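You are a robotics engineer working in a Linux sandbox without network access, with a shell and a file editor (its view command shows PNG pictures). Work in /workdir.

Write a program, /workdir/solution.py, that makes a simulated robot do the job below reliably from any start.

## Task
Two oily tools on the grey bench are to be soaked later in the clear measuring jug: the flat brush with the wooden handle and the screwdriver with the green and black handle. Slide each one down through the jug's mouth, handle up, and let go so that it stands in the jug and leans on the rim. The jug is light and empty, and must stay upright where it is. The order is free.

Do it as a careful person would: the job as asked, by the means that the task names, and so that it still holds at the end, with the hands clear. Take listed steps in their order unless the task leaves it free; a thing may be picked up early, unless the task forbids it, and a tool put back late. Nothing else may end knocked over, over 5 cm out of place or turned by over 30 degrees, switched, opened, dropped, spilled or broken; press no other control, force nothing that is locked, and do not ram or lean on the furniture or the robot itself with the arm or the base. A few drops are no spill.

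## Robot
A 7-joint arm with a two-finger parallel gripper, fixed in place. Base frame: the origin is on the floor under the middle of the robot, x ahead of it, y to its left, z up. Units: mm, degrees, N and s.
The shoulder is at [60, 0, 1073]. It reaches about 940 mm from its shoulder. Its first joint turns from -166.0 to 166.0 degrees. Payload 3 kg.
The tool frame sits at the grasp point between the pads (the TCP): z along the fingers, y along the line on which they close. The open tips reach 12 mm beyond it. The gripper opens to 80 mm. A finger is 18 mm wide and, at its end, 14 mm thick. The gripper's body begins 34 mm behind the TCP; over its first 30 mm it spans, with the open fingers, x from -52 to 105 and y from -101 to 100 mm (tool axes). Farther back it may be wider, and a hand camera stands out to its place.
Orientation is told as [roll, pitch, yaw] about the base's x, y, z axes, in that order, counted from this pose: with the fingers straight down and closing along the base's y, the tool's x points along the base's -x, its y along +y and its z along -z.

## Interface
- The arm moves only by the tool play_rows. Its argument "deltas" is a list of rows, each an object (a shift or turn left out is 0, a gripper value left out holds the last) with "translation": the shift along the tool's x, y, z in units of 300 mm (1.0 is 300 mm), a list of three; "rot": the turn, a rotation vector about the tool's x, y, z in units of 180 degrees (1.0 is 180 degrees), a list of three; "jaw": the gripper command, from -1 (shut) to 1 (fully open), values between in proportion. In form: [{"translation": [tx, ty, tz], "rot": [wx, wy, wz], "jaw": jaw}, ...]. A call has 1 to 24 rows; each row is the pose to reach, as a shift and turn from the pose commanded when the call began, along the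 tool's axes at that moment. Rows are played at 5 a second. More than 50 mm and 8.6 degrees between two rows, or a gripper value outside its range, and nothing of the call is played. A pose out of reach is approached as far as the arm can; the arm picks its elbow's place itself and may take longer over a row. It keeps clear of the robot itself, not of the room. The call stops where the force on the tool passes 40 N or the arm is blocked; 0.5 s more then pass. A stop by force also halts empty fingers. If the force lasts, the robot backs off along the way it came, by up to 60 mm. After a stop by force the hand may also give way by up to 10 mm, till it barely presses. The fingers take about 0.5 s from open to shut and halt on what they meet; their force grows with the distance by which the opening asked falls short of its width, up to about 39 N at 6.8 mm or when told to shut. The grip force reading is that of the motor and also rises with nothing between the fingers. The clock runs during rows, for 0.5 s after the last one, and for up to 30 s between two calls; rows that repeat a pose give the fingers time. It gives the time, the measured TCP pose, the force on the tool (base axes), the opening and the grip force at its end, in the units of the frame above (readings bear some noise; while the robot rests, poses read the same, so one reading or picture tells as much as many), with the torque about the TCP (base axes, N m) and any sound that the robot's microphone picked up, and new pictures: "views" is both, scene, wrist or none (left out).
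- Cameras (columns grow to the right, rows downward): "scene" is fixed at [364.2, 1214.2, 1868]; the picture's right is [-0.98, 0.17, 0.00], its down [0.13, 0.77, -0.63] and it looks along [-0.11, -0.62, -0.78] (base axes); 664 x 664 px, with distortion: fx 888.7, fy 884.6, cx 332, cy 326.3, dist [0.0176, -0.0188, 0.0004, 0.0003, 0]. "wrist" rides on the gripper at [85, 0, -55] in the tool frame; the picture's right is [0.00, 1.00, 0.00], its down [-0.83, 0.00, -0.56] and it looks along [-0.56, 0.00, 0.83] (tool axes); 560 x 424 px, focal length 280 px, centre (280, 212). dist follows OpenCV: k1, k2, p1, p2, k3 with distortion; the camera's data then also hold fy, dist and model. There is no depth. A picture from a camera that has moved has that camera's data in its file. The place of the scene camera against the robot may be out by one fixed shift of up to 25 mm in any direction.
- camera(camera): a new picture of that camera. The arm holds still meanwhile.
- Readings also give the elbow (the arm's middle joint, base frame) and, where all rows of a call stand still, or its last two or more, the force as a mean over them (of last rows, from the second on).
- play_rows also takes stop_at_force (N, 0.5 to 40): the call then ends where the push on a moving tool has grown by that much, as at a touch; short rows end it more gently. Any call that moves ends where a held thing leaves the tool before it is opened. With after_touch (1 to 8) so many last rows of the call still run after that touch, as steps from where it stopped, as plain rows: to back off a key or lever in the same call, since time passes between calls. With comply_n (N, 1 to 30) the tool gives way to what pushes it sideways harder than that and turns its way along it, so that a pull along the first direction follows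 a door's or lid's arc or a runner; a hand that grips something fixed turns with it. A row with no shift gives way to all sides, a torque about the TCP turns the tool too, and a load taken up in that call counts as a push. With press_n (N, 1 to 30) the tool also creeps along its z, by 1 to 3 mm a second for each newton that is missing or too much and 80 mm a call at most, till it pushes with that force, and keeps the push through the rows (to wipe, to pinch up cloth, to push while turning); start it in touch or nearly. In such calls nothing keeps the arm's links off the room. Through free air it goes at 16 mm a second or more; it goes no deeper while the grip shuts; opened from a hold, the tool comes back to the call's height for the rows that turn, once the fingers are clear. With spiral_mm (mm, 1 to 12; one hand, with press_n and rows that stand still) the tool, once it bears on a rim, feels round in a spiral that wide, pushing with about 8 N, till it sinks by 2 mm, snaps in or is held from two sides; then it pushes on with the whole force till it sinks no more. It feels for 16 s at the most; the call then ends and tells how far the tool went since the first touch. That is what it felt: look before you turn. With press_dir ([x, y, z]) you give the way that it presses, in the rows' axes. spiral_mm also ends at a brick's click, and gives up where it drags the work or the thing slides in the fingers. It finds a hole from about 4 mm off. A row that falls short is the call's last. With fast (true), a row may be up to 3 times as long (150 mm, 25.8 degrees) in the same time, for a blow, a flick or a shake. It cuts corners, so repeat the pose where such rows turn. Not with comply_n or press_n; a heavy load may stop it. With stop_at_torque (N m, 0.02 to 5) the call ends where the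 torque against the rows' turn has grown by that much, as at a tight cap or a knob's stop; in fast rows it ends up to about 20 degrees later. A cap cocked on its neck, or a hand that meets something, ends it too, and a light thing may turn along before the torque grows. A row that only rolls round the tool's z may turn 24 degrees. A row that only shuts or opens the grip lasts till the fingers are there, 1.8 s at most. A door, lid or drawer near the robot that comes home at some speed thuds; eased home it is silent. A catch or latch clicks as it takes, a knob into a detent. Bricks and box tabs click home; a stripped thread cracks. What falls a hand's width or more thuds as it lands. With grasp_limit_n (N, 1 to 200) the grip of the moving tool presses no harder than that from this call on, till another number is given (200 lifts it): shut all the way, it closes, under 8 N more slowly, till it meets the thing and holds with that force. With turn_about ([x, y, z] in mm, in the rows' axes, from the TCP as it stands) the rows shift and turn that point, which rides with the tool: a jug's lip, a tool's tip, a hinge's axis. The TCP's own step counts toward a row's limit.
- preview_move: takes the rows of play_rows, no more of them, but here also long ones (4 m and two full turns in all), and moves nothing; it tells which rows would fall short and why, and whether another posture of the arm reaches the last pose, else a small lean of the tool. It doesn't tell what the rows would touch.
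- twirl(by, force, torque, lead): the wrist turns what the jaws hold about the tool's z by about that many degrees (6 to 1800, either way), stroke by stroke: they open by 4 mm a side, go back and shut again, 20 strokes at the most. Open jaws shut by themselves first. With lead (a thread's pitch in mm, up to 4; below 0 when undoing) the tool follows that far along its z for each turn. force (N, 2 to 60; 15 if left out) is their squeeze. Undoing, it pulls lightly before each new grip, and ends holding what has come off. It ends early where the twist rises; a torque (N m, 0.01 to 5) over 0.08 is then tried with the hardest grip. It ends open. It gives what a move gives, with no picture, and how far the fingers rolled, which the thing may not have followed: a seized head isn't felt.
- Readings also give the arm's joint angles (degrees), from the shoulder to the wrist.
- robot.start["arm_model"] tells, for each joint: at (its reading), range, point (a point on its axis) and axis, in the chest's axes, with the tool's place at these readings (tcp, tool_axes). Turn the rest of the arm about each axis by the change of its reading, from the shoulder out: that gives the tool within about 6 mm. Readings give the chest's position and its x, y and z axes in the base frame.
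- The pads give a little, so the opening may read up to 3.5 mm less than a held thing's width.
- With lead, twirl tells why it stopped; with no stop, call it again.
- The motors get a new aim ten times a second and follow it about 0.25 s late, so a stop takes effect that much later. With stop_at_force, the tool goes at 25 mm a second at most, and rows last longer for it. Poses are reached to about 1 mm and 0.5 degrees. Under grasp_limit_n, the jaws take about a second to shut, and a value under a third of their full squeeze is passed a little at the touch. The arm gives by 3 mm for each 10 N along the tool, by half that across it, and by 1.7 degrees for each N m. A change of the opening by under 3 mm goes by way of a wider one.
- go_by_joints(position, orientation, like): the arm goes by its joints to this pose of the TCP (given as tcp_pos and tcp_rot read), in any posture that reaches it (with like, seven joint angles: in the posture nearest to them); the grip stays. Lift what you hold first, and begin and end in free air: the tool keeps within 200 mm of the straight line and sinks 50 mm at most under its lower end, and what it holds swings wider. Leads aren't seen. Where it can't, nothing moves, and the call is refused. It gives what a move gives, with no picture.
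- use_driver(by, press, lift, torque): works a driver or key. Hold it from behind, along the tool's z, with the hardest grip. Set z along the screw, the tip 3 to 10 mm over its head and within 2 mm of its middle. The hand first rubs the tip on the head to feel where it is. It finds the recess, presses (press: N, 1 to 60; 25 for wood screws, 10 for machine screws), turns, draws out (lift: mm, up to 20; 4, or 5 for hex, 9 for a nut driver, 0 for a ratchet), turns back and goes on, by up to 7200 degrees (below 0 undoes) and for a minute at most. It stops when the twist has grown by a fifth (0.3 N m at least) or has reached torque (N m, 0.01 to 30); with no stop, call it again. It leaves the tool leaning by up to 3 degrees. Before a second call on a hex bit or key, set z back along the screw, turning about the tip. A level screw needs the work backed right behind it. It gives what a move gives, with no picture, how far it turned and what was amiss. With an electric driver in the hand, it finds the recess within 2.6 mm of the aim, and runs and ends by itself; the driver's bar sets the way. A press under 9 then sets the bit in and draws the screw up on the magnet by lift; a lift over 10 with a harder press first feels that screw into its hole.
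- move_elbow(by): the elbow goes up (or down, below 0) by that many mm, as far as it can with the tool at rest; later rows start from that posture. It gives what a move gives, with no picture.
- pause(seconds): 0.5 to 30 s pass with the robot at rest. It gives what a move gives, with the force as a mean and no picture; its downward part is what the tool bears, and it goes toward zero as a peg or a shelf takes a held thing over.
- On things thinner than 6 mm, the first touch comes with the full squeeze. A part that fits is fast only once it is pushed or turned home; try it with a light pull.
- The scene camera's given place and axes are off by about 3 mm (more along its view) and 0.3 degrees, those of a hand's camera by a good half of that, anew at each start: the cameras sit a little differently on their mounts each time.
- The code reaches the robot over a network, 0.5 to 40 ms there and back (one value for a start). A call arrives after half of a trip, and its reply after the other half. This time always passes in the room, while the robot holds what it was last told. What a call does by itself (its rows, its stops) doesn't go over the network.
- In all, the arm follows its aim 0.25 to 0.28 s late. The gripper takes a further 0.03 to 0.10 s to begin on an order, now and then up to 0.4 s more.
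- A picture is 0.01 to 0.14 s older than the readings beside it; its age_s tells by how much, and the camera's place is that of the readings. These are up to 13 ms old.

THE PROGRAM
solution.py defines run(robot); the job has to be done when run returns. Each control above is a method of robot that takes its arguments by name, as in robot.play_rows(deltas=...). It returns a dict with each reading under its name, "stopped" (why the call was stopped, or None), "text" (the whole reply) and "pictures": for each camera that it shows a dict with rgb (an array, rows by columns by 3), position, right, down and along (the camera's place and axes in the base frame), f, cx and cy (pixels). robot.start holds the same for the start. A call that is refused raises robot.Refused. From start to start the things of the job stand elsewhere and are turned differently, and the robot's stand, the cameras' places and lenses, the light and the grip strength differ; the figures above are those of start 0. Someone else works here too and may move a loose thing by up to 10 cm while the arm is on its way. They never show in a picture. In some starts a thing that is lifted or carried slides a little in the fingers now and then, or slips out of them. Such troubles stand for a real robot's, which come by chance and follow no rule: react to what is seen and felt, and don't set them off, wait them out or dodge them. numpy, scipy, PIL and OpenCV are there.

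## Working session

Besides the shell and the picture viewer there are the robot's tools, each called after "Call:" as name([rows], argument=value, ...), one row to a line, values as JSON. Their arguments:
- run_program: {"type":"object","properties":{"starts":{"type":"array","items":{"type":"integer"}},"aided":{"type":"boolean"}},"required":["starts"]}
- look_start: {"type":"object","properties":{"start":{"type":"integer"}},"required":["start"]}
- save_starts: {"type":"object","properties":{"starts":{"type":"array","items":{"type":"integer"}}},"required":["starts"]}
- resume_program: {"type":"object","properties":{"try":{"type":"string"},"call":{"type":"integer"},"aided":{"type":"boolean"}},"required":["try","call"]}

Start 0 reads:
time: 0.0
tcp_pos: [43.5, 492.4, 1193.3]
tcp_rot: [0.0, 0.0, 0.0]
force: [-0.7, -0.3, 0.1]
ft_torque: [0.05, 0.04, 0.01]
width: 80.0
finger_force: 0.1
joint angles: [55.1, -15.2, 32.6, 114.4, 8.3, 78.6, 85.1]
elbow: [13.1, 14.6, 1396.2]
chest position: [-0.0, 0.1, 1072.9]
chest axes: [[1.0, -0.0002, 0.0], [0.0002, 1.0, 0.0], [0.0, 0.0, 1.0]]
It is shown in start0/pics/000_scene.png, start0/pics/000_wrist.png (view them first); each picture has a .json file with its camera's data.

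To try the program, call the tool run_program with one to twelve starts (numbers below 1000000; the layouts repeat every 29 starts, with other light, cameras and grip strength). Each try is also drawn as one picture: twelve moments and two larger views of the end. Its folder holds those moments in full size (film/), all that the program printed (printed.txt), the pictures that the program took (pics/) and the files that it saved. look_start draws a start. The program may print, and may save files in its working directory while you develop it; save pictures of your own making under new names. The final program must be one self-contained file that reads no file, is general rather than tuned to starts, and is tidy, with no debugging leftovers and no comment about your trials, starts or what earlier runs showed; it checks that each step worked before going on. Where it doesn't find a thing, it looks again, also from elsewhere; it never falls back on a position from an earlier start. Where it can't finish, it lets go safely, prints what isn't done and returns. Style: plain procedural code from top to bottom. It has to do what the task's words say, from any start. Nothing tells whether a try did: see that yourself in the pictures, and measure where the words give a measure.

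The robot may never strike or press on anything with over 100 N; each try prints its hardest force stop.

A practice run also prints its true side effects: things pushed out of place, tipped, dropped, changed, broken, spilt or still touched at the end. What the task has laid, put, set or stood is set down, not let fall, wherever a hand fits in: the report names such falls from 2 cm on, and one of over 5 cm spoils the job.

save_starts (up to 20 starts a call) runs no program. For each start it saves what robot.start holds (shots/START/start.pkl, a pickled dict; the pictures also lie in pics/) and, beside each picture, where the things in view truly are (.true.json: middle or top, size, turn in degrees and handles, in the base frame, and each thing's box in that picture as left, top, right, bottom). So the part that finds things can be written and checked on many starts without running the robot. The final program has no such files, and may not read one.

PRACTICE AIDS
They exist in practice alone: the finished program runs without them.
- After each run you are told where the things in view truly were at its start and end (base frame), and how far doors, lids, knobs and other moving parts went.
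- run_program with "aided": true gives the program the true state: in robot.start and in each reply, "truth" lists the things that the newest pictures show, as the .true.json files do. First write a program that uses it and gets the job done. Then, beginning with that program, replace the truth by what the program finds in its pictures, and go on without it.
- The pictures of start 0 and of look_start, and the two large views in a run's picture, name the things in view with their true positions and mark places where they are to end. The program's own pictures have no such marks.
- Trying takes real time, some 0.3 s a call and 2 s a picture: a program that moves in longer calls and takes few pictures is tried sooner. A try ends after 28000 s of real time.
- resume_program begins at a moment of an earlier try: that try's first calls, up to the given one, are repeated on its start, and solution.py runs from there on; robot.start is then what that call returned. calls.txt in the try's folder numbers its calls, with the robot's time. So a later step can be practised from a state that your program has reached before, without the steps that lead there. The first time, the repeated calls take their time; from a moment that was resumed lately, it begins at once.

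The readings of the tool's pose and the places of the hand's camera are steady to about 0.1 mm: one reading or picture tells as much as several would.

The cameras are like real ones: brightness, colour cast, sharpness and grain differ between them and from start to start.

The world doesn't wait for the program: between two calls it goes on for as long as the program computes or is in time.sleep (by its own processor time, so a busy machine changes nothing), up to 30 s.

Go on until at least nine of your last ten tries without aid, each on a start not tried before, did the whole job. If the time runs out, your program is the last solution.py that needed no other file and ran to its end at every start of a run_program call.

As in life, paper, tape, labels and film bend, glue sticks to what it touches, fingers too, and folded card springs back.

```bash
cd /workdir; ls -laR . | head -50; cat start0/pics/*.json; nproc; python3 -c "import cv2, numpy, scipy; print(cv2.__version__, numpy.__version__, scipy.__version__)"; pip list 2>/dev/null
```

```text
.:
total 16
drwxr-xr-x  4 agent agent 4096 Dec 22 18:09 .
drwxr-xr-x 22 root  root  4096 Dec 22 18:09 ..
drwxr-xr-x  2 agent agent 4096 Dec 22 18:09 pics
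drwxr-xr-x  3 agent agent 4096 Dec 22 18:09 start0

./pics:
total 8
drwxr-xr-x 2 agent agent 4096 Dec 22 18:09 .
drwxr-xr-x 4 agent agent 4096 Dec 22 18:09 ..

./start0:
total 12
drwxr-xr-x 3 agent agent 4096 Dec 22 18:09 .
drwxr-xr-x 4 agent agent 4096 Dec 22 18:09 ..
drwxr-xr-x 2 agent agent 4096 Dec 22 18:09 pics

./start0/pics:
total 792
drwxr-xr-x 2 agent agent   4096 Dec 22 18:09 .
drwxr-xr-x 3 agent agent   4096 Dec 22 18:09 ..
-rw-r--r-- 1 agent agent    274 Jan  1  1970 000_scene.json
-rw-r--r-- 1 agent agent 489987 Jan  1  1970 000_scene.png
-rw-r--r-- 1 agent agent    192 Jan  1  1970 000_wrist.json
-rw-r--r-- 1 agent agent 299486 Jan  1  1970 000_wrist.png
{"position": [364.2, 1214.2, 1868.0], "right": [-0.985, 0.1728, 0.0], "down": [0.1348, 0.7682, -0.6259], "along": [-0.1082, -0.6165, -0.7799], "f": 888.7, "cx": 332.0, "cy": 326.3, "fy": 884.6, "dist": [0.0176, -0.0188, 0.0004, 0.0003, 0], "model": "radial", "age_s": 0.092}{"position": [-41.0, 493.1, 1248.4], "right": [0.001, 1.0, 0.0004], "down": [0.8268, -0.001, 0.5624], "along": [0.5624, -0.0002, -0.8268], "f": 280.4, "cx": 280.0, "cy": 212.0, "age_s": 0.027}2
4.12.0 2.3.5 1.16.1
```

View /workdir/start0/pics/000_scene.png

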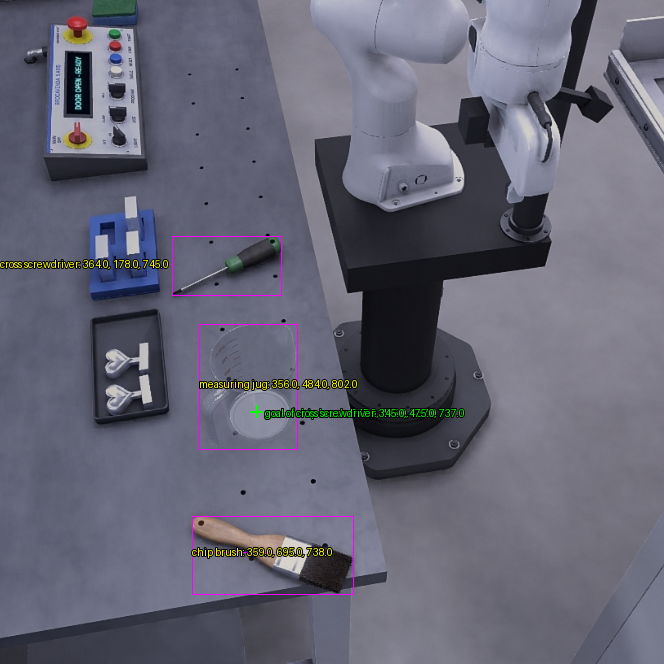

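View /workdir/start0/pics/000_wrist.png

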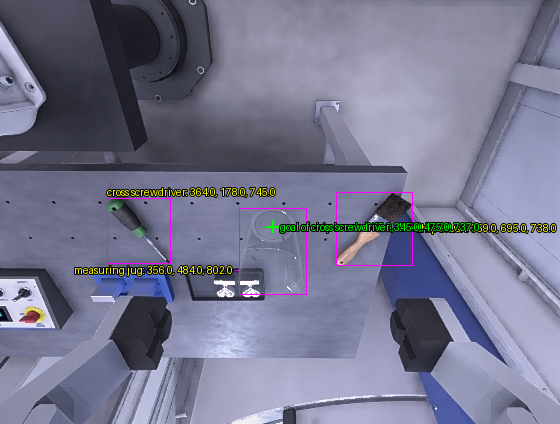

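Call:
save_starts(starts=[0,1,2,3,4,5,6,7,8,9,10,11,12,13,14,15,16,17,18,19])

```text
shots/0: start.pkl, pics/000_scene.true.json, pics/000_wrist.true.json
shots/1: start.pkl, pics/000_scene.true.json, pics/000_wrist.true.json
shots/2: start.pkl, pics/000_scene.true.json, pics/000_wrist.true.json
shots/3: start.pkl, pics/000_scene.true.json, pics/000_wrist.true.json
shots/4: start.pkl, pics/000_scene.true.json, pics/000_wrist.true.json
shots/5: start.pkl, pics/000_scene.true.json, pics/000_wrist.true.json
shots/6: start.pkl, pics/000_scene.true.json, pics/000_wrist.true.json
shots/7: start.pkl, pics/000_scene.true.json, pics/000_wrist.true.json
shots/8: start.pkl, pics/000_scene.true.json, pics/000_wrist.true.json
shots/9: start.pkl, pics/000_scene.true.json, pics/000_wrist.true.json
shots/10: start.pkl, pics/000_scene.true.json, pics/000_wrist.true.json
shots/11: start.pkl, pics/000_scene.true.json, pics/000_wrist.true.json
shots/12: start.pkl, pics/000_scene.true.json, pics/000_wrist.true.json
shots/13: start.pkl, pics/000_scene.true.json, pics/000_wrist.true.json
shots/14: start.pkl, pics/000_scene.true.json, pics/000_wrist.true.json
shots/15: start.pkl, pics/000_scene.true.json, pics/000_wrist.true.json
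shots/16: start.pkl, pics/000_scene.true.json, pics/000_wrist.true.json
shots/17: start.pkl, pics/000_scene.true.json, pics/000_wrist.true.json
shots/18: start.pkl, pics/000_scene.true.json, pics/000_wrist.true.json
shots/19: start.pkl, pics/000_scene.true.json, pics/000_wrist.true.json
```

```bash
cd /workdir; ls -R shots/0; cat shots/0/pics/*.true.json; python3 -c "
import pickle
d=pickle.load(open('shots/0/start.pkl','rb'))
for k,v in d.items():
    if k=='pictures':
        for c,p in v.items():
            print(c,{a:(b if a!='rgb' else b.shape) for a,b in p.items()})
    else: print(k,repr(v))
"
```

```text
shots/0:
pics
start.pkl

shots/0/pics:
000_scene.json
000_scene.png
000_scene.true.json
000_wrist.json
000_wrist.png
000_wrist.true.json
{"time_s": 0.0, "things": [{"name": "chip brush", "centre": [359.0, 695.0, 738.0], "size": [220.0, 51.0, 17.0], "yaw": 150.0, "tilt": 0, "foot_top_z": [730.0, 747.0], "handles": [[415.0, 662.0, 738.0]], "box": [192, 516, 353, 594]}, {"name": "measuring jug", "centre": [356.0, 484.0, 802.0], "size": [173.0, 120.0, 145.0], "yaw": 40.0, "tilt": 0, "foot_top_z": [730.0, 875.0], "handles": [[418.0, 536.0, 810.0]], "box": [199, 324, 297, 449]}, {"name": "cross screwdriver", "centre": [364.0, 178.0, 745.0], "size": [204.0, 34.0, 31.0], "yaw": 22.0, "tilt": 0, "foot_top_z": [730.0, 761.0], "handles": [[312.0, 157.0, 745.0]], "box": [172, 236, 281, 295]}]}{"time_s": 0.0, "things": [{"name": "chip brush", "centre": [359.0, 695.0, 738.0], "size": [220.0, 51.0, 17.0], "yaw": 150.0, "tilt": 0, "foot_top_z": [730.0, 747.0], "handles": [[415.0, 662.0, 738.0]], "box": [336, 192, 412, 265]}, {"name": "measuring jug", "centre": [356.0, 484.0, 802.0], "size": [173.0, 120.0, 145.0], "yaw": 40.0, "tilt": 0, "foot_top_z": [730.0, 875.0], "handles":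 [[418.0, 536.0, 810.0]], "box": [239, 208, 306, 294]}, {"name": "cross screwdriver", "centre": [364.0, 178.0, 745.0], "size": [204.0, 34.0, 31.0], "yaw": 22.0, "tilt": 0, "foot_top_z": [730.0, 761.0], "handles": [[312.0, 157.0, 745.0]], "box": [107, 198, 170, 263]}]}stopped None
text 'time: 0.0\ntcp_pos: [43.5, 492.4, 1193.3]\ntcp_rot: [0.0, 0.0, 0.0]\nforce: [-0.7, -0.3, 0.1]\nft_torque: [0.05, 0.04, 0.01]\nwidth: 80.0\nfinger_force: 0.1\njoint angles: [55.1, -15.2, 32.6, 114.4, 8.3, 78.6, 85.1]\nelbow: [13.1, 14.6, 1396.2]\nchest position: [-0.0, 0.1, 1072.9]\nchest axes: [[1.0, -0.0002, 0.0], [0.0002, 1.0, 0.0], [0.0, 0.0, 1.0]]'
time 0.0
tcp_pos [43.5, 492.4, 1193.3]
tcp_rot [0.0, 0.0, 0.0]
force [-0.7, -0.3, 0.1]
ft_torque [0.05, 0.04, 0.01]
width 80.0
finger_force 0.1
joint angles [55.1, -15.2, 32.6, 114.4, 8.3, 78.6, 85.1]
elbow [13.1, 14.6, 1396.2]
chest position [-0.0, 0.1, 1072.9]
chest axes [[1.0, -0.0002, 0.0], [0.0002, 1.0, 0.0], [0.0, 0.0, 1.0]]
scene {'position': array([ 364.2, 1214.2, 1868. ]), 'right': array([-0.985 ,  0.1728,  0.    ]), 'down': array([ 0.1348,  0.7682, -0.6259]), 'along': array([-0.1082, -0.6165, -0.7799]), 'f': 888.7, 'cx': 332.0, 'cy': 326.3, 'fy': 884.6, 'dist': array([ 0.0176, -0.0188,  0.0004,  0.0003,  0.    ]), 'model': 'radial', 'age_s': 0.092, 'rgb': (664, 664, 3)}
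wrist {'position': array([ -41. ,  493.1, 1248.4]), 'right': array([1.e-03, 1.e+00, 4.e-04]), 'down': array([ 0.8268, -0.001 ,  0.5624]), 'along': array([ 5.624e-01, -2.000e-04, -8.268e-01]), 'f': 280.4, 'cx': 280.0, 'cy': 212.0, 'age_s': 0.027, 'rgb': (424, 560, 3)}
arm_model {'at': [55.05, -15.2, 32.64, 114.41, 8.3, 78.58, 85.15], 'range': [[-164.0, 164.0], [-99.0, 99.0], [-164.0, 164.0], [6.0, 174.0], [-164.0, 164.0], [-33.0, 179.0], [-209.0, 119.0]], 'point': [[60.0, 0.0, 0.0], [60.0, 0.0, 0.0], [12.6, -67.9, 305.0], [14.5, 12.6, 323.2], [36.0, 404.7, 327.2], [36.0, 404.7, 327.2], [43.4, 492.4, 220.2]], 'axis': [[0.0, 0.0, 1.0], [-0.8197, 0.5728, 0.0], [-0.1501, -0.2148, 0.965], [-0.9884, 0.0556, -0.1414], [0.0833, 0.9767, -0.1978], [-0.9964, 0.085, 0.0001], [-0.0001, 0.0002, -1.0]], 'slides': [False, False, False, False, False, False, False], 'tcp': [43.4, 492.4, 120.2], 'tool_axes': [[-1.0, 0.0004, 0.0001], [0.0004, 1.0, 0.0002], [-0.0001, 0.0002, -1.0]]}
```

Call:
save_starts(starts=[20,21,22,23,24,25,26,27,28,29,30,31,32,33,34,35,36,37,38,39])

```text
shots/20: start.pkl, pics/000_scene.true.json, pics/000_wrist.true.json
shots/21: start.pkl, pics/000_scene.true.json, pics/000_wrist.true.json
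shots/22: start.pkl, pics/000_scene.true.json, pics/000_wrist.true.json
shots/23: start.pkl, pics/000_scene.true.json, pics/000_wrist.true.json
shots/24: start.pkl, pics/000_scene.true.json, pics/000_wrist.true.json
shots/25: start.pkl, pics/000_scene.true.json, pics/000_wrist.true.json
shots/26: start.pkl, pics/000_scene.true.json, pics/000_wrist.true.json
shots/27: start.pkl, pics/000_scene.true.json, pics/000_wrist.true.json
shots/28: start.pkl, pics/000_scene.true.json, pics/000_wrist.true.json
shots/29: start.pkl, pics/000_scene.true.json, pics/000_wrist.true.json
shots/30: start.pkl, pics/000_scene.true.json, pics/000_wrist.true.json
shots/31: start.pkl, pics/000_scene.true.json, pics/000_wrist.true.json
shots/32: start.pkl, pics/000_scene.true.json, pics/000_wrist.true.json
shots/33: start.pkl, pics/000_scene.true.json, pics/000_wrist.true.json
shots/34: start.pkl, pics/000_scene.true.json, pics/000_wrist.true.json
shots/35: start.pkl, pics/000_scene.true.json, pics/000_wrist.true.json
shots/36: start.pkl, pics/000_scene.true.json, pics/000_wrist.true.json
shots/37: start.pkl, pics/000_scene.true.json, pics/000_wrist.true.json
shots/38: start.pkl, pics/000_scene.true.json, pics/000_wrist.true.json
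shots/39: start.pkl, pics/000_scene.true.json, pics/000_wrist.true.json
```

```bash
cd /workdir; cat > summ.py <<'E'
import pickle,json,sys,glob,os
import numpy as np
for s in sorted(int(os.path.basename(p)) for p in glob.glob('shots/*')):
    d=pickle.load(open(f'shots/{s}/start.pkl','rb'))
    t=json.load(open(f'shots/{s}/pics/000_scene.true.json'))
    sc=d['pictures']['scene']
    print(s,'tcp',d['tcp_pos'],d['tcp_rot'],'chest',d['chest position'],'cam',sc['position'],sc['along'],sc['f'],d['pictures']['wrist']['f'])
    for th in t['things']:
        print('    ',th['name'],th['centre'],th['size'],th['yaw'],th['tilt'],th['foot_top_z'],th['handles'])
E
python3 summ.py
```

```text
0 tcp [43.5, 492.4, 1193.3] [0.0, 0.0, 0.0] chest [-0.0, 0.1, 1072.9] cam [ 364.2 1214.2 1868. ] [-0.1082 -0.6165 -0.7799] 888.7 280.4
     chip brush [359.0, 695.0, 738.0] [220.0, 51.0, 17.0] 150.0 0 [730.0, 747.0] [[415.0, 662.0, 738.0]]
     measuring jug [356.0, 484.0, 802.0] [173.0, 120.0, 145.0] 40.0 0 [730.0, 875.0] [[418.0, 536.0, 810.0]]
     cross screwdriver [364.0, 178.0, 745.0] [204.0, 34.0, 31.0] 22.0 0 [730.0, 761.0] [[312.0, 157.0, 745.0]]
1 tcp [393.1, 206.2, 1154.0] [0.0, 0.0, 0.0] chest [0.0, -0.2, 1073.1] cam [ 129.4 1353.1 1642.5] [ 0.2355 -0.7512 -0.6167] 896.1 280.4
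     chip brush [539.0, 714.0, 738.0] [220.0, 51.0, 17.0] -8.0 0 [730.0, 747.0] [[475.0, 722.0, 738.0]]
     measuring jug [408.0, 329.0, 802.0] [173.0, 120.0, 145.0] -74.0 0 [730.0, 875.0] [[431.0, 252.0, 810.0]]
     cross screwdriver [387.0, 96.0, 745.0] [204.0, 34.0, 31.0] 66.0 0 [730.0, 761.0] [[364.0, 44.0, 745.0]]Traceback (most recent call last):
  File "/workdir/summ.py", line 9, in <module>
    print('    ',th['name'],th['centre'],th['size'],th['yaw'],th['tilt'],th['foot_top_z'],th['handles'])
                                                                                          ~~^^^^^^^^^^^
KeyError: 'handles'
```

```bash
cd /workdir; sed -i "s/th\['handles'\]/th.get('handles')/; s/th\['yaw'\]/th.get('yaw')/; s/th\['tilt'\]/th.get('tilt')/; s/th\['foot_top_z'\]/th.get('foot_top_z')/;s/th\['centre'\]/th.get('centre')/;s/th\['size'\]/th.get('size')/" summ.py; python3 summ.py
```

```text
0 tcp [43.5, 492.4, 1193.3] [0.0, 0.0, 0.0] chest [-0.0, 0.1, 1072.9] cam [ 364.2 1214.2 1868. ] [-0.1082 -0.6165 -0.7799] 888.7 280.4
     chip brush [359.0, 695.0, 738.0] [220.0, 51.0, 17.0] 150.0 0 [730.0, 747.0] [[415.0, 662.0, 738.0]]
     measuring jug [356.0, 484.0, 802.0] [173.0, 120.0, 145.0] 40.0 0 [730.0, 875.0] [[418.0, 536.0, 810.0]]
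     cross screwdriver [364.0, 178.0, 745.0] [204.0, 34.0, 31.0] 22.0 0 [730.0, 761.0] [[312.0, 157.0, 745.0]]
1 tcp [393.1, 206.2, 1154.0] [0.0, 0.0, 0.0] chest [0.0, -0.2, 1073.1] cam [ 129.4 1353.1 1642.5] [ 0.2355 -0.7512 -0.6167] 896.1 280.4
     chip brush [539.0, 714.0, 738.0] [220.0, 51.0, 17.0] -8.0 0 [730.0, 747.0] [[475.0, 722.0, 738.0]]
     measuring jug [408.0, 329.0, 802.0] [173.0, 120.0, 145.0] -74.0 0 [730.0, 875.0] [[431.0, 252.0, 810.0]]
     cross screwdriver [387.0, 96.0, 745.0] [204.0, 34.0, 31.0] 66.0 0 [730.0, 761.0] [[364.0, 44.0, 745.0]]
     aluminium blank [557.0, 197.0, 771.0] [52.0, 20.0, 72.0] -90.0 0 [735.0, 807.0] None
     aluminium blank [557.0, 282.0, 771.0] [52.0, 20.0, 72.0] -90.0 0 [735.0, 807.0] None
     aluminium blank [607.0, 282.0, 771.0] [52.0, 20.0, 72.0] -90.0 0 [735.0, 807.0] None
2 tcp [525.4, 61.8, 1096.2] [0.0, 0.0, 0.0] chest [0.2, -0.1, 1072.8] cam [1.0000e-01 1.2407e+03 1.8619e+03] [ 0.2522 -0.6288 -0.7355] 887.3 280.4
     chip brush [481.0, 710.0, 738.0] [220.0, 51.0, 17.0] -126.0 0 [730.0, 747.0] [[519.0, 762.0, 738.0]]
     measuring jug [301.0, 438.0, 802.0] [173.0, 120.0, 145.0] 41.0 0 [730.0, 875.0] [[361.0, 491.0, 810.0]]
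     cross screwdriver [429.0, -35.0, 745.0] [204.0, 34.0, 31.0] -76.0 0 [730.0, 761.0] [[415.0, 20.0, 745.0]]
     aluminium blank [553.0, 97.0, 771.0] [52.0, 20.0, 72.0] -90.0 0 [735.0, 807.0] None
     main switch [602.0, -58.0, 795.0] None None None None [[601.0, -58.0, 801.0]]
     light switch [528.0, -55.0, 782.0] None None None None [[527.0, -55.0, 788.0]]
     aluminium blank [553.0, 182.0, 771.0] [52.0, 20.0, 72.0] -90.0 0 [735.0, 807.0] None
     aluminium blank [603.0, 182.0, 771.0] [52.0, 20.0, 72.0] -90.0 0 [735.0, 807.0] None
     vice switch [528.0, -125.0, 782.0] None None None None [[527.0, -125.0, 788.0]]
     blank rack [578.0, 140.0, 741.0] [182.0, 112.0, 22.0] -90.0 0 [730.0, 752.0] None
     program switch [528.0, -200.0, 782.0] None None None None [[527.0, -200.0, 788.0]]
3 tcp [541.8, 34.6, 1162.9] [-0.1, 0.0, 0.0] chest [-0.2, -0.1, 1073.0] cam [1193.1 -284.7 1611.5] [-0.5999  0.3362 -0.726 ] 727.9 280.4
     chip brush [928.0, 140.0, 738.0] [220.0, 51.0, 17.0] 91.0 0 [730.0, 747.0] [[929.0, 76.0, 738.0]]
     measuring jug [550.0, -21.0, 802.0] [173.0, 120.0, 145.0] -82.0 0 [730.0, 875.0] [[561.0, -101.0, 810.0]]
     cross screwdriver [380.0, -166.0, 745.0] [204.0, 34.0, 31.0] 176.0 0 [730.0, 761.0] [[436.0, -171.0, 745.0]]
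4 tcp [419.4, 76.5, 1125.9] [0.0, 0.0, 0.0] chest [0.0, -0.0, 1072.9] cam [ 758.2  880.8 1519.3] [-0.1708 -0.7316 -0.66  ] 658.4 280.4
     chip brush [514.0, 362.0, 738.0] [220.0, 51.0, 17.0] 70.0 0 [730.0, 747.0] [[492.0, 302.0, 738.0]]
     measuring jug [584.0, 126.0, 802.0] [173.0, 120.0, 145.0] 171.0 0 [730.0, 875.0] [[504.0, 139.0, 810.0]]
     cross screwdriver [909.0, -45.0, 745.0] [204.0, 34.0, 31.0] -161.0 0 [730.0, 761.0] [[962.0, -27.0, 745.0]]
5 tcp [403.1, 153.1, 1157.0] [0.0, 0.0, 0.0] chest [-0.1, 0.1, 1073.0] cam [ 862.7  590.6 1738.3] [-0.4777 -0.2844 -0.8312] 665.3 280.4
     chip brush [489.0, 686.0, 738.0] [220.0, 51.0, 17.0] -142.0 0 [730.0, 747.0] [[540.0, 726.0, 738.0]]
     measuring jug [331.0, 352.0, 802.0] [173.0, 120.0, 145.0] -92.0 0 [730.0, 875.0] [[329.0, 272.0, 810.0]]
     cross screwdriver [504.0, -45.0, 745.0] [204.0, 34.0, 31.0] -176.0 0 [730.0, 761.0] [[560.0, -41.0, 745.0]]
6 tcp [287.5, 373.1, 1122.5] [0.0, 0.0, 0.0] chest [-0.1, 0.1, 1073.0] cam [1317.7  278.  1446.9] [-0.8323  0.0035 -0.5543] 589.0 280.4
     chip brush [643.0, 632.0, 738.0] [220.0, 51.0, 17.0] 14.0 0 [730.0, 747.0] [[580.0, 617.0, 738.0]]
     measuring jug [484.0, 438.0, 802.0] [173.0, 120.0, 145.0] -16.0 0 [730.0, 875.0] [[561.0, 416.0, 810.0]]
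     cross screwdriver [349.0, -123.0, 745.0] [204.0, 34.0, 31.0] 99.0 0 [730.0, 761.0] [[358.0, -179.0, 745.0]]
7 tcp [349.7, 304.1, 1170.1] [0.0, 0.0, 0.0] chest [0.1, -0.0, 1073.0] cam [1026.2  719.6 1462.5] [-0.4812 -0.5882 -0.65  ] 679.0 280.4
     chip brush [885.0, 194.0, 738.0] [220.0, 51.0, 17.0] -125.0 0 [730.0, 747.0] [[922.0, 247.0, 738.0]]
     measuring jug [712.0, 52.0, 802.0] [173.0, 120.0, 145.0] 120.0 0 [730.0, 875.0] [[671.0, 121.0, 810.0]]
     cross screwdriver [468.0, -107.0, 745.0] [204.0, 34.0, 31.0] -30.0 0 [730.0, 761.0] [[419.0, -79.0, 745.0]]
8 tcp [392.9, -12.8, 1122.2] [0.0, 0.0, 0.0] chest [0.1, 0.0, 1072.9] cam [ 531.5 1105.  1463.5] [-0.0836 -0.7634 -0.6405] 727.7 280.4
     chip brush [366.0, 586.0, 738.0] [220.0, 51.0, 17.0] -113.0 0 [730.0, 747.0] [[391.0, 645.0, 738.0]]
     measuring jug [613.0, 683.0, 802.0] [173.0, 120.0, 145.0] 20.0 0 [730.0, 875.0] [[689.0, 710.0, 810.0]]
     cross screwdriver [414.0, 28.0, 745.0] [204.0, 34.0, 31.0] -12.0 0 [730.0, 761.0] [[359.0, 40.0, 745.0]]
     light switch [578.0, -55.0, 782.0] None None None None [[577.0, -55.0, 788.0]]
     vice switch [578.0, -125.0, 782.0] None None None None [[577.0, -125.0, 788.0]]
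     main switch [652.0, -58.0, 795.0] None None None None [[651.0, -58.0, 801.0]]
     program switch [578.0, -200.0, 782.0] None None None None [[577.0, -200.0, 788.0]]
9 tcp [422.5, -5.0, 1189.3] [0.0, 0.0, 0.0] chest [-0.1, 0.1, 1073.0] cam [ 910.9  468.9 1682. ] [-0.4804 -0.2381 -0.8441] 586.6 280.4
     chip brush [665.0, 493.0, 738.0] [220.0, 51.0, 17.0] 12.0 0 [730.0, 747.0] [[602.0, 479.0, 738.0]]
     measuring jug [326.0, 367.0, 802.0] [173.0, 120.0, 145.0] 151.0 0 [730.0, 875.0] [[256.0, 406.0, 810.0]]
     cross screwdriver [523.0, 34.0, 745.0] [204.0, 34.0, 31.0] 88.0 0 [730.0, 761.0] [[521.0, -23.0, 745.0]]
     light switch [528.0, -155.0, 782.0] None None None None [[527.0, -155.0, 788.0]]
10 tcp [377.7, 344.9, 1087.6] [0.0, 0.0, 0.0] chest [0.0, -0.1, 1072.9] cam [ 806.1 -394.  1550. ] [-0.3122  0.641  -0.7011] 677.2 280.4
     chip brush [318.0, 322.0, 738.0] [220.0, 51.0, 17.0] 105.0 0 [730.0, 747.0] [[334.0, 260.0, 738.0]]
     measuring jug [540.0, 98.0, 802.0] [173.0, 120.0, 145.0] 96.0 0 [730.0, 875.0] [[531.0, 177.0, 810.0]]
     cross screwdriver [818.0, 116.0, 745.0] [204.0, 34.0, 31.0] 156.0 0 [730.0, 761.0] [[870.0, 93.0, 745.0]]
     milled heart [656.0, 391.0, 743.0] [52.0, 20.0, 68.0] 4.0 92 [732.0, 755.0] None
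11 tcp [422.8, -169.9, 1160.4] [0.0, 0.0, 0.0] chest [0.1, -0.0, 1072.9] cam [ 920.4  643.7 1424.6] [-0.3079 -0.7239 -0.6174] 647.8 280.4
     chip brush [915.0, 133.0, 738.0] [220.0, 51.0, 17.0] -30.0 0 [730.0, 747.0] [[859.0, 166.0, 738.0]]
     measuring jug [699.0, 74.0, 802.0] [173.0, 120.0, 145.0] -51.0 0 [730.0, 875.0] [[750.0, 12.0, 810.0]]
     cross screwdriver [441.0, -169.0, 745.0] [204.0, 34.0, 31.0] 48.0 0 [730.0, 761.0] [[403.0, -211.0, 745.0]]
     aluminium blank [584.0, -279.0, 771.0] [52.0, 20.0, 72.0] -135.0 0 [735.0, 807.0] None
12 tcp [353.2, 234.4, 1156.5] [0.0, 0.0, 0.0] chest [0.0, -0.2, 1072.8] cam [1094.2  130.  1658.4] [-0.5322 -0.0386 -0.8457] 625.2 280.4
     chip brush [906.0, 162.0, 738.0] [220.0, 51.0, 17.0] 145.0 0 [730.0, 747.0] [[958.0, 125.0, 738.0]]
     measuring jug [734.0, 39.0, 802.0] [173.0, 120.0, 145.0] 45.0 0 [730.0, 875.0] [[791.0, 96.0, 810.0]]
     cross screwdriver [518.0, 30.0, 745.0] [204.0, 34.0, 31.0] 45.0 0 [730.0, 761.0] [[478.0, -10.0, 745.0]]
13 tcp [400.5, 90.9, 1139.0] [0.0, 0.0, 0.0] chest [0.1, -0.1, 1073.0] cam [ 284.4 -780.  1524.3] [ 0.0658  0.7492 -0.6591] 656.7 280.4
     chip brush [791.0, 181.0, 738.0] [220.0, 51.0, 17.0] -40.0 0 [730.0, 747.0] [[741.0, 223.0, 738.0]]
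     measuring jug [584.0, 53.0, 802.0] [173.0, 120.0, 145.0] 126.0 0 [730.0, 875.0] [[536.0, 118.0, 810.0]]
     cross screwdriver [296.0, -256.0, 745.0] [204.0, 34.0, 31.0] 19.0 0 [730.0, 761.0] [[242.0, -274.0, 745.0]]
14 tcp [415.3, 57.9, 1120.9] [0.0, 0.0, 0.0] chest [-0.0, -0.1, 1072.9] cam [ 206.1 -813.6 1433.6] [ 0.1022  0.824  -0.5573] 631.8 280.4
     chip brush [786.0, 228.0, 738.0] [220.0, 51.0, 17.0] 130.0 0 [730.0, 747.0] [[827.0, 178.0, 738.0]]
     measuring jug [506.0, 66.0, 802.0] [173.0, 120.0, 145.0] -128.0 0 [730.0, 875.0] [[457.0, 3.0, 810.0]]
     cross screwdriver [239.0, -205.0, 745.0] [204.0, 34.0, 31.0] 11.0 0 [730.0, 761.0] [[183.0, -216.0, 745.0]]
15 tcp [384.1, 95.8, 1124.2] [0.0, 0.0, 0.0] chest [0.0, 0.2, 1073.3] cam [ 992.1  790.1 1432.7] [-0.3778 -0.6667 -0.6425] 648.7 280.4
     chip brush [846.0, 358.0, 738.0] [220.0, 51.0, 17.0] -25.0 0 [730.0, 747.0] [[788.0, 385.0, 738.0]]
     measuring jug [735.0, 111.0, 802.0] [173.0, 120.0, 145.0] 118.0 0 [730.0, 875.0] [[696.0, 182.0, 810.0]]
     cross screwdriver [520.0, -204.0, 745.0] [204.0, 34.0, 31.0] 67.0 0 [730.0, 761.0] [[498.0, -256.0, 745.0]]
16 tcp [444.1, 293.9, 1161.0] [0.0, 0.0, 0.0] chest [-0.0, -0.0, 1073.0] cam [ 957.8 -206.8 1403.9] [-0.7033  0.4722 -0.5314] 582.5 280.4
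     chip brush [439.0, 675.0, 738.0] [220.0, 51.0, 17.0] -19.0 0 [730.0, 747.0] [[378.0, 696.0, 738.0]]
     measuring jug [308.0, 458.0, 802.0] [173.0, 120.0, 145.0] -74.0 0 [730.0, 875.0] [[330.0, 381.0, 810.0]]
     cross screwdriver [345.0, 72.0, 745.0] [204.0, 34.0, 31.0] 39.0 0 [730.0, 761.0] [[301.0, 36.0, 745.0]]
     aluminium blank [510.0, 139.0, 771.0] [52.0, 20.0, 72.0] -90.0 0 [735.0, 807.0] None
     milled heart [536.0, 335.0, 743.0] [52.0, 20.0, 68.0] -93.0 92 [732.0, 755.0] None
     aluminium blank [560.0, 139.0, 771.0] [52.0, 20.0, 72.0] -90.0 0 [735.0, 807.0] None
     parts tray [535.0, 337.0, 739.0] [200.0, 110.0, 18.0] -89.0 0 [730.0, 748.0] None
     milled heart [536.0, 401.0, 743.0] [52.0, 20.0, 68.0] -86.0 92 [732.0, 755.0] None
17 tcp [400.2, -213.0, 1092.2] [0.0, 0.0, 0.0] chest [-0.1, -0.1, 1073.2] cam [1140.3  362.  1524.5] [-0.5372 -0.4231 -0.7296] 659.7 280.4
     chip brush [879.0, 138.0, 738.0] [220.0, 51.0, 17.0] 154.0 0 [730.0, 747.0] [[937.0, 109.0, 738.0]]
     measuring jug [765.0, -82.0, 802.0] [173.0, 120.0, 145.0] 46.0 0 [730.0, 875.0] [[820.0, -24.0, 810.0]]
     cross screwdriver [491.0, -150.0, 745.0] [204.0, 34.0, 31.0] 23.0 0 [730.0, 761.0] [[439.0, -172.0, 745.0]]
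     light switch [441.0, -448.0, 782.0] None None None None [[440.0, -447.0, 788.0]]
     vice switch [391.0, -497.0, 782.0] None None None None [[391.0, -496.0, 788.0]]
     main switch [491.0, -502.0, 795.0] None None None None [[490.0, -501.0, 801.0]]
18 tcp [342.5, 246.5, 1107.7] [0.0, 0.0, 0.0] chest [0.1, 0.1, 1072.9] cam [1084.2 -103.  1563.9] [-0.602   0.3097 -0.736 ] 812.4 280.4
     chip brush [781.0, 267.0, 738.0] [220.0, 51.0, 17.0] 174.0 0 [730.0, 747.0] [[845.0, 260.0, 738.0]]
     measuring jug [692.0, 43.0, 802.0] [173.0, 120.0, 145.0] 123.0 0 [730.0, 875.0] [[648.0, 110.0, 810.0]]
     cross screwdriver [590.0, -11.0, 745.0] [204.0, 34.0, 31.0] -45.0 0 [730.0, 761.0] [[550.0, 29.0, 745.0]]
19 tcp [452.1, 49.4, 1112.2] [0.0, 0.0, 0.0] chest [-0.0, -0.1, 1073.1] cam [ 799.6 -493.1 1568.1] [-0.2233  0.6757 -0.7025] 660.1 280.4
     chip brush [928.0, 129.0, 738.0] [220.0, 51.0, 17.0] -150.0 0 [730.0, 747.0] [[984.0, 160.0, 738.0]]
     measuring jug [662.0, 181.0, 802.0] [173.0, 120.0, 145.0] -40.0 0 [730.0, 875.0] [[723.0, 129.0, 810.0]]
     cross screwdriver [556.0, -11.0, 745.0] [204.0, 34.0, 31.0] -46.0 0 [730.0, 761.0] [[517.0, 30.0, 745.0]]
     aluminium blank [575.0, -217.0, 771.0] [52.0, 20.0, 72.0] -135.0 0 [735.0, 807.0] None
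20 tcp [319.2, -219.5, 1175.0] [0.0, 0.0, 0.0] chest [0.1, 0.1, 1073.1] cam [1124.2  439.1 1585. ] [-0.5585 -0.3919 -0.7311] 562.8 280.4
     chip brush [882.0, 260.0, 738.0] [220.0, 51.0, 17.0] -28.0 0 [730.0, 747.0] [[825.0, 290.0, 738.0]]
     measuring jug [600.0, 97.0, 802.0] [173.0, 120.0, 145.0] -167.0 0 [730.0, 875.0] [[521.0, 78.0, 810.0]]
     cross screwdriver [387.0, -130.0, 745.0] [204.0, 34.0, 31.0] 114.0 0 [730.0, 761.0] [[410.0, -182.0, 745.0]]
21 tcp [435.0, 77.6, 1184.3] [0.0, 0.0, 0.0] chest [0.1, 0.1, 1072.8] cam [1234.3  161.9 1583.2] [-0.6397 -0.047  -0.7672] 612.8 280.4
     chip brush [350.0, 268.0, 738.0] [220.0, 51.0, 17.0] -53.0 0 [730.0, 747.0] [[311.0, 319.0, 738.0]]
     measuring jug [667.0, -38.0, 802.0] [173.0, 120.0, 145.0] -165.0 0 [730.0, 875.0] [[589.0, -59.0, 810.0]]
     cross screwdriver [892.0, 108.0, 745.0] [204.0, 34.0, 31.0] -173.0 0 [730.0, 761.0] [[948.0, 115.0, 745.0]]
22 tcp [405.5, 266.6, 1107.7] [0.0, 0.0, 0.0] chest [-0.0, -0.0, 1073.0] cam [ 755.5 -448.3 1542.4] [-0.237   0.6899 -0.684 ] 642.6 280.4
     chip brush [360.0, 239.0, 738.0] [220.0, 51.0, 17.0] 81.0 0 [730.0, 747.0] [[349.0, 176.0, 738.0]]
     measuring jug [554.0, 189.0, 802.0] [173.0, 120.0, 145.0] 3.0 0 [730.0, 875.0] [[634.0, 192.0, 810.0]]
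     cross screwdriver [857.0, 120.0, 745.0] [204.0, 34.0, 31.0] 41.0 0 [730.0, 761.0] [[814.0, 83.0, 745.0]]
     milled heart [595.0, 386.0, 743.0] [52.0, 20.0, 68.0] 4.0 92 [732.0, 755.0] None
23 tcp [297.3, 449.0, 1176.0] [0.0, 0.0, 0.0] chest [-0.1, 0.2, 1073.0] cam [1006.7  193.7 1442.3] [-0.8038  0.2091 -0.5569] 698.9 280.4
     chip brush [392.0, 679.0, 738.0] [220.0, 51.0, 17.0] 150.0 0 [730.0, 747.0] [[448.0, 646.0, 738.0]]
     measuring jug [341.0, 490.0, 802.0] [173.0, 120.0, 145.0] -83.0 0 [730.0, 875.0] [[351.0, 411.0, 810.0]]
     cross screwdriver [316.0, 263.0, 745.0] [204.0, 34.0, 31.0] 177.0 0 [730.0, 761.0] [[372.0, 260.0, 745.0]]
24 tcp [404.1, 72.4, 1098.6] [0.0, 0.0, 0.0] chest [0.0, -0.1, 1073.1] cam [1140.4  413.3 1573.1] [-0.5242 -0.4016 -0.751 ] 612.1 280.4
     chip brush [925.0, 86.0, 738.0] [220.0, 51.0, 17.0] 55.0 0 [730.0, 747.0] [[888.0, 34.0, 738.0]]
     measuring jug [651.0, 42.0, 802.0] [173.0, 120.0, 145.0] -117.0 0 [730.0, 875.0] [[614.0, -29.0, 810.0]]
     cross screwdriver [360.0, -257.0, 745.0] [204.0, 34.0, 31.0] -121.0 0 [730.0, 761.0] [[389.0, -208.0, 745.0]]
25 tcp [68.1, 515.9, 1091.8] [0.0, 0.0, 0.0] chest [0.1, 0.0, 1073.0] cam [ 870.5 -106.2 1431.2] [-0.6025  0.586  -0.5419] 568.4 280.4
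     chip brush [240.0, 305.0, 738.0] [220.0, 51.0, 17.0] -110.0 0 [730.0, 747.0] [[262.0, 366.0, 738.0]]
     measuring jug [322.0, 533.0, 802.0] [173.0, 120.0, 145.0] -138.0 0 [730.0, 875.0] [[262.0, 479.0, 810.0]]
     cross screwdriver [666.0, 545.0, 745.0] [204.0, 34.0, 31.0] -156.0 0 [730.0, 761.0] [[717.0, 568.0, 745.0]]
26 tcp [421.0, 205.2, 1161.2] [0.0, 0.0, 0.0] chest [-0.1, -0.1, 1073.1] cam [1248.9   23.7 1566.1] [-0.708   0.1193 -0.6961] 795.5 280.4
     chip brush [837.0, 267.0, 738.0] [220.0, 51.0, 17.0] -90.0 0 [730.0, 747.0] [[837.0, 332.0, 738.0]]
     measuring jug [679.0, 74.0, 802.0] [173.0, 120.0, 145.0] 68.0 0 [730.0, 875.0] [[709.0, 148.0, 810.0]]
     cross screwdriver [374.0, -128.0, 745.0] [204.0, 34.0, 31.0] -127.0 0 [730.0, 761.0] [[408.0, -83.0, 745.0]]
27 tcp [276.7, 386.6, 1189.9] [0.0, 0.0, 0.0] chest [-0.1, -0.0, 1073.2] cam [1198.1  147.3 1493.4] [-0.8271  0.117  -0.5497] 543.0 280.4
     chip brush [500.0, 693.0, 738.0] [220.0, 51.0, 17.0] -177.0 0 [730.0, 747.0] [[564.0, 697.0, 738.0]]
     measuring jug [373.0, 487.0, 802.0] [173.0, 120.0, 145.0] 179.0 0 [730.0, 875.0] [[293.0, 488.0, 810.0]]
     cross screwdriver [374.0, -74.0, 745.0] [204.0, 34.0, 31.0] -151.0 0 [730.0, 761.0] [[423.0, -46.0, 745.0]]
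28 tcp [428.7, 238.0, 1094.7] [0.0, 0.0, 0.0] chest [0.0, -0.2, 1072.9] cam [ 906.6  674.6 1530. ] [-0.2894 -0.643  -0.7091] 696.2 280.4
     chip brush [925.0, 151.0, 738.0] [220.0, 51.0, 17.0] -1.0 0 [730.0, 747.0] [[861.0, 152.0, 738.0]]
     measuring jug [600.0, 23.0, 802.0] [173.0, 120.0, 145.0] 120.0 0 [730.0, 875.0] [[560.0, 93.0, 810.0]]
     cross screwdriver [436.0, -268.0, 745.0] [204.0, 34.0, 31.0] -141.0 0 [730.0, 761.0] [[480.0, -232.0, 745.0]]
29 tcp [-31.9, 484.2, 1139.1] [0.0, 0.0, 0.0] chest [0.1, 0.1, 1072.9] cam [ 209.3 1027.3 1568.4] [-0.0298 -0.6354 -0.7716] 649.1 280.4
     chip brush [359.0, 695.0, 738.0] [220.0, 51.0, 17.0] 150.0 0 [730.0, 747.0] [[415.0, 662.0, 738.0]]
     measuring jug [356.0, 484.0, 802.0] [173.0, 120.0, 145.0] 40.0 0 [730.0, 875.0] [[418.0, 536.0, 810.0]]
     cross screwdriver [364.0, 178.0, 745.0] [204.0, 34.0, 31.0] 22.0 0 [730.0, 761.0] [[312.0, 157.0, 745.0]]
30 tcp [317.0, 367.0, 1095.3] [0.0, 0.0, 0.0] chest [0.1, 0.0, 1073.0] cam [1159.   102.  1433.5] [-0.8174  0.2504 -0.5188] 568.6 280.4
     chip brush [539.0, 714.0, 738.0] [220.0, 51.0, 17.0] -8.0 0 [730.0, 747.0] [[475.0, 722.0, 738.0]]
     measuring jug [408.0, 329.0, 802.0] [173.0, 120.0, 145.0] -74.0 0 [730.0, 875.0] [[431.0, 252.0, 810.0]]
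     cross screwdriver [387.0, 96.0, 745.0] [204.0, 34.0, 31.0] 66.0 0 [730.0, 761.0] [[364.0, 44.0, 745.0]]
     aluminium blank [557.0, 282.0, 771.0] [52.0, 20.0, 72.0] -90.0 0 [735.0, 807.0] None
     aluminium blank [557.0, 197.0, 771.0] [52.0, 20.0, 72.0] -90.0 0 [735.0, 807.0] None
     aluminium blank [607.0, 282.0, 771.0] [52.0, 20.0, 72.0] -90.0 0 [735.0, 807.0] None
31 tcp [286.1, 443.3, 1115.3] [0.0, 0.0, 0.0] chest [-0.1, 0.1, 1072.8] cam [ 792.3 -145.2 1710.9] [-0.4478  0.3519 -0.822 ] 559.2 280.4
     chip brush [481.0, 710.0, 738.0] [220.0, 51.0, 17.0] -126.0 0 [730.0, 747.0] [[519.0, 762.0, 738.0]]
     measuring jug [301.0, 438.0, 802.0] [173.0, 120.0, 145.0] 41.0 0 [730.0, 875.0] [[361.0, 491.0, 810.0]]
     cross screwdriver [429.0, -35.0, 745.0] [204.0, 34.0, 31.0] -76.0 0 [730.0, 761.0] [[415.0, 20.0, 745.0]]
32 tcp [357.7, -212.1, 1089.7] [0.0, 0.0, 0.0] chest [0.0, 0.1, 1073.1] cam [1058.   434.7 1625.7] [-0.4352 -0.418  -0.7974] 603.5 280.4
     chip brush [928.0, 140.0, 738.0] [220.0, 51.0, 17.0] 91.0 0 [730.0, 747.0] [[929.0, 76.0, 738.0]]
     measuring jug [550.0, -21.0, 802.0] [173.0, 120.0, 145.0] -82.0 0 [730.0, 875.0] [[561.0, -100.0, 810.0]]
     cross screwdriver [380.0, -166.0, 745.0] [204.0, 34.0, 31.0] 176.0 0 [730.0, 761.0] [[436.0, -170.0, 745.0]]
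     aluminium blank [469.0, -323.0, 771.0] [52.0, 20.0, 72.0] -135.0 0 [735.0, 807.0] None
     aluminium blank [529.0, -263.0, 771.0] [52.0, 20.0, 72.0] -135.0 0 [735.0, 807.0] None
     light switch [405.0, -412.0, 782.0] None None None None [[405.0, -412.0, 788.0]]
     aluminium blank [564.0, -299.0, 771.0] [52.0, 20.0, 72.0] -135.0 0 [735.0, 807.0] None
     blank rack [516.0, -311.0, 741.0] [182.0, 112.0, 22.0] -135.0 0 [730.0, 752.0] None
     vice switch [356.0, -462.0, 782.0] None None None None [[355.0, -461.0, 788.0]]
     main switch [456.0, -467.0, 795.0] None None None None [[455.0, -466.0, 801.0]]
     program switch [303.0, -515.0, 782.0] None None None None [[302.0, -514.0, 788.0]]
33 tcp [399.8, 93.8, 1188.1] [0.0, 0.0, 0.0] chest [-0.2, -0.1, 1073.0] cam [ 466.2 -341.7 1663.3] [ 0.1787  0.5358 -0.8252] 596.8 280.4
     chip brush [514.0, 362.0, 738.0] [220.0, 51.0, 17.0] 70.0 0 [730.0, 747.0] [[492.0, 302.0, 738.0]]
     measuring jug [584.0, 126.0, 802.0] [173.0, 120.0, 145.0] 171.0 0 [730.0, 875.0] [[504.0, 139.0, 810.0]]
     cross screwdriver [909.0, -45.0, 745.0] [204.0, 34.0, 31.0] -161.0 0 [730.0, 761.0] [[962.0, -27.0, 745.0]]
34 tcp [469.5, -11.9, 1134.3] [0.0, 0.0, 0.0] chest [-0.1, -0.3, 1072.8] cam [ 911.5   70.2 1732.9] [-0.5307  0.1696 -0.8304] 535.8 280.4
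     chip brush [489.0, 686.0, 738.0] [220.0, 51.0, 17.0] -142.0 0 [730.0, 747.0] [[540.0, 726.0, 738.0]]
     measuring jug [332.0, 352.0, 802.0] [173.0, 120.0, 145.0] -92.0 0 [730.0, 875.0] [[329.0, 272.0, 810.0]]
     cross screwdriver [504.0, -45.0, 745.0] [204.0, 34.0, 31.0] -176.0 0 [730.0, 761.0] [[560.0, -41.0, 745.0]]
     light switch [528.0, -155.0, 782.0] None None None None [[527.0, -155.0, 788.0]]
     main switch [602.0, -158.0, 795.0] None None None None [[601.0, -158.0, 801.0]]
     aluminium blank [659.0, -3.0, 771.0] [52.0, 20.0, 72.0] -90.0 0 [735.0, 807.0] None
     vice switch [528.0, -225.0, 782.0] None None None None [[527.0, -225.0, 788.0]]
     aluminium blank [659.0, 82.0, 771.0] [52.0, 20.0, 72.0] -90.0 0 [735.0, 807.0] None
     aluminium blank [709.0, 82.0, 771.0] [52.0, 20.0, 72.0] -90.0 0 [735.0, 807.0] None
35 tcp [512.7, -67.9, 1172.3] [0.0, 0.0, 0.0] chest [0.1, -0.1, 1073.0] cam [ 950.2  646.  1707.9] [-0.4512 -0.3676 -0.8132] 590.9 280.4
     chip brush [643.0, 632.0, 738.0] [220.0, 51.0, 17.0] 14.0 0 [730.0, 747.0] [[580.0, 617.0, 738.0]]
     measuring jug [484.0, 438.0, 802.0] [173.0, 120.0, 145.0] -16.0 0 [730.0, 875.0] [[561.0, 416.0, 810.0]]
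     cross screwdriver [349.0, -123.0, 745.0] [204.0, 34.0, 31.0] 99.0 0 [730.0, 761.0] [[358.0, -179.0, 745.0]]
     aluminium blank [610.0, -39.0, 771.0] [52.0, 20.0, 72.0] -90.0 0 [735.0, 807.0] None
     light switch [628.0, -155.0, 782.0] None None None None [[627.0, -155.0, 788.0]]
     aluminium blank [610.0, 46.0, 771.0] [52.0, 20.0, 72.0] -90.0 0 [735.0, 807.0] None
     main switch [702.0, -158.0, 795.0] None None None None [[701.0, -158.0, 801.0]]
     vice switch [628.0, -225.0, 782.0] None None None None [[627.0, -225.0, 788.0]]
     aluminium blank [660.0, 46.0, 771.0] [52.0, 20.0, 72.0] -90.0 0 [735.0, 807.0] None
36 tcp [412.1, 194.2, 1119.1] [0.0, 0.0, 0.0] chest [0.1, 0.1, 1073.0] cam [1151.2 -124.9 1639.4] [-0.5892  0.245  -0.7699] 785.3 280.4
     chip brush [885.0, 194.0, 738.0] [220.0, 51.0, 17.0] -125.0 0 [730.0, 747.0] [[922.0, 247.0, 738.0]]
     measuring jug [712.0, 52.0, 802.0] [173.0, 120.0, 145.0] 120.0 0 [730.0, 875.0] [[671.0, 121.0, 810.0]]
     cross screwdriver [468.0, -107.0, 745.0] [204.0, 34.0, 31.0] -30.0 0 [730.0, 761.0] [[419.0, -79.0, 745.0]]
37 tcp [317.0, 314.4, 1190.2] [0.0, 0.0, 0.0] chest [0.0, 0.1, 1072.8] cam [ 755.1 1012.8 1512.1] [-0.3822 -0.6404 -0.6662] 721.4 280.4
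     chip brush [366.0, 586.0, 738.0] [220.0, 51.0, 17.0] -113.0 0 [730.0, 747.0] [[391.0, 645.0, 738.0]]
     measuring jug [613.0, 683.0, 802.0] [173.0, 120.0, 145.0] 20.0 0 [730.0, 875.0] [[689.0, 710.0, 810.0]]
     cross screwdriver [414.0, 28.0, 745.0] [204.0, 34.0, 31.0] -12.0 0 [730.0, 761.0] [[359.0, 40.0, 745.0]]
38 tcp [489.4, 255.0, 1180.9] [0.0, 0.0, 0.0] chest [-0.1, 0.0, 1072.9] cam [ 290.8 -469.5 1500.2] [ 0.0795  0.7648 -0.6393] 724.7 280.4
     chip brush [665.0, 493.0, 738.0] [220.0, 51.0, 17.0] 12.0 0 [730.0, 747.0] [[602.0, 479.0, 738.0]]
     measuring jug [326.0, 367.0, 802.0] [173.0, 120.0, 145.0] 151.0 0 [730.0, 875.0] [[256.0, 406.0, 810.0]]
     cross screwdriver [523.0, 34.0, 745.0] [204.0, 34.0, 31.0] 88.0 0 [730.0, 761.0] [[521.0, -22.0, 745.0]]
39 tcp [350.4, 194.9, 1171.4] [0.0, 0.0, 0.0] chest [-0.1, -0.1, 1072.9] cam [ 887.2  887.3 1428.8] [-0.3993 -0.7605 -0.512 ] 651.4 280.4
     chip brush [318.0, 322.0, 738.0] [220.0, 51.0, 17.0] 105.0 0 [730.0, 747.0] [[334.0, 260.0, 738.0]]
     measuring jug [540.0, 98.0, 802.0] [173.0, 120.0, 145.0] 96.0 0 [730.0, 875.0] [[531.0, 177.0, 810.0]]
     cross screwdriver [818.0, 116.0, 745.0] [204.0, 34.0, 31.0] 156.0 0 [730.0, 761.0] [[870.0, 93.0, 745.0]]
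```

```bash
cd /workdir; mkdir -p v; cat > mont.py <<'E'
import pickle,sys,numpy as np,cv2
cam=sys.argv[1]; out=sys.argv[2]; ss=[int(a) for a in sys.argv[4:]]; nc=int(sys.argv[3])
ims=[]
for s in ss:
    im=pickle.load(open(f'shots/{s}/start.pkl','rb'))['pictures'][cam]['rgb'][:,:,::-1].copy()
    cv2.putText(im,str(s),(5,25),0,0.9,(0,255,255),2); ims.append(im)
while len(ims)%nc: ims.append(np.zeros_like(ims[0]))
cv2.imwrite(out,np.vstack([np.hstack(ims[i:i+nc]) for i in range(0,len(ims),nc)]))
E
python3 mont.py scene v/a.png 3 1 2 3 4 5 6; python3 mont.py scene v/b.png 3 7 8 9 10 11 12;python3 mont.py scene v/c.png 3 13 14 15 16 17 18; python3 mont.py scene v/d.png 3 19 20 21 22 23 24; python3 mont.py scene v/e.png 3 25 26 27 28 29 30
```

```text
(no output)
```

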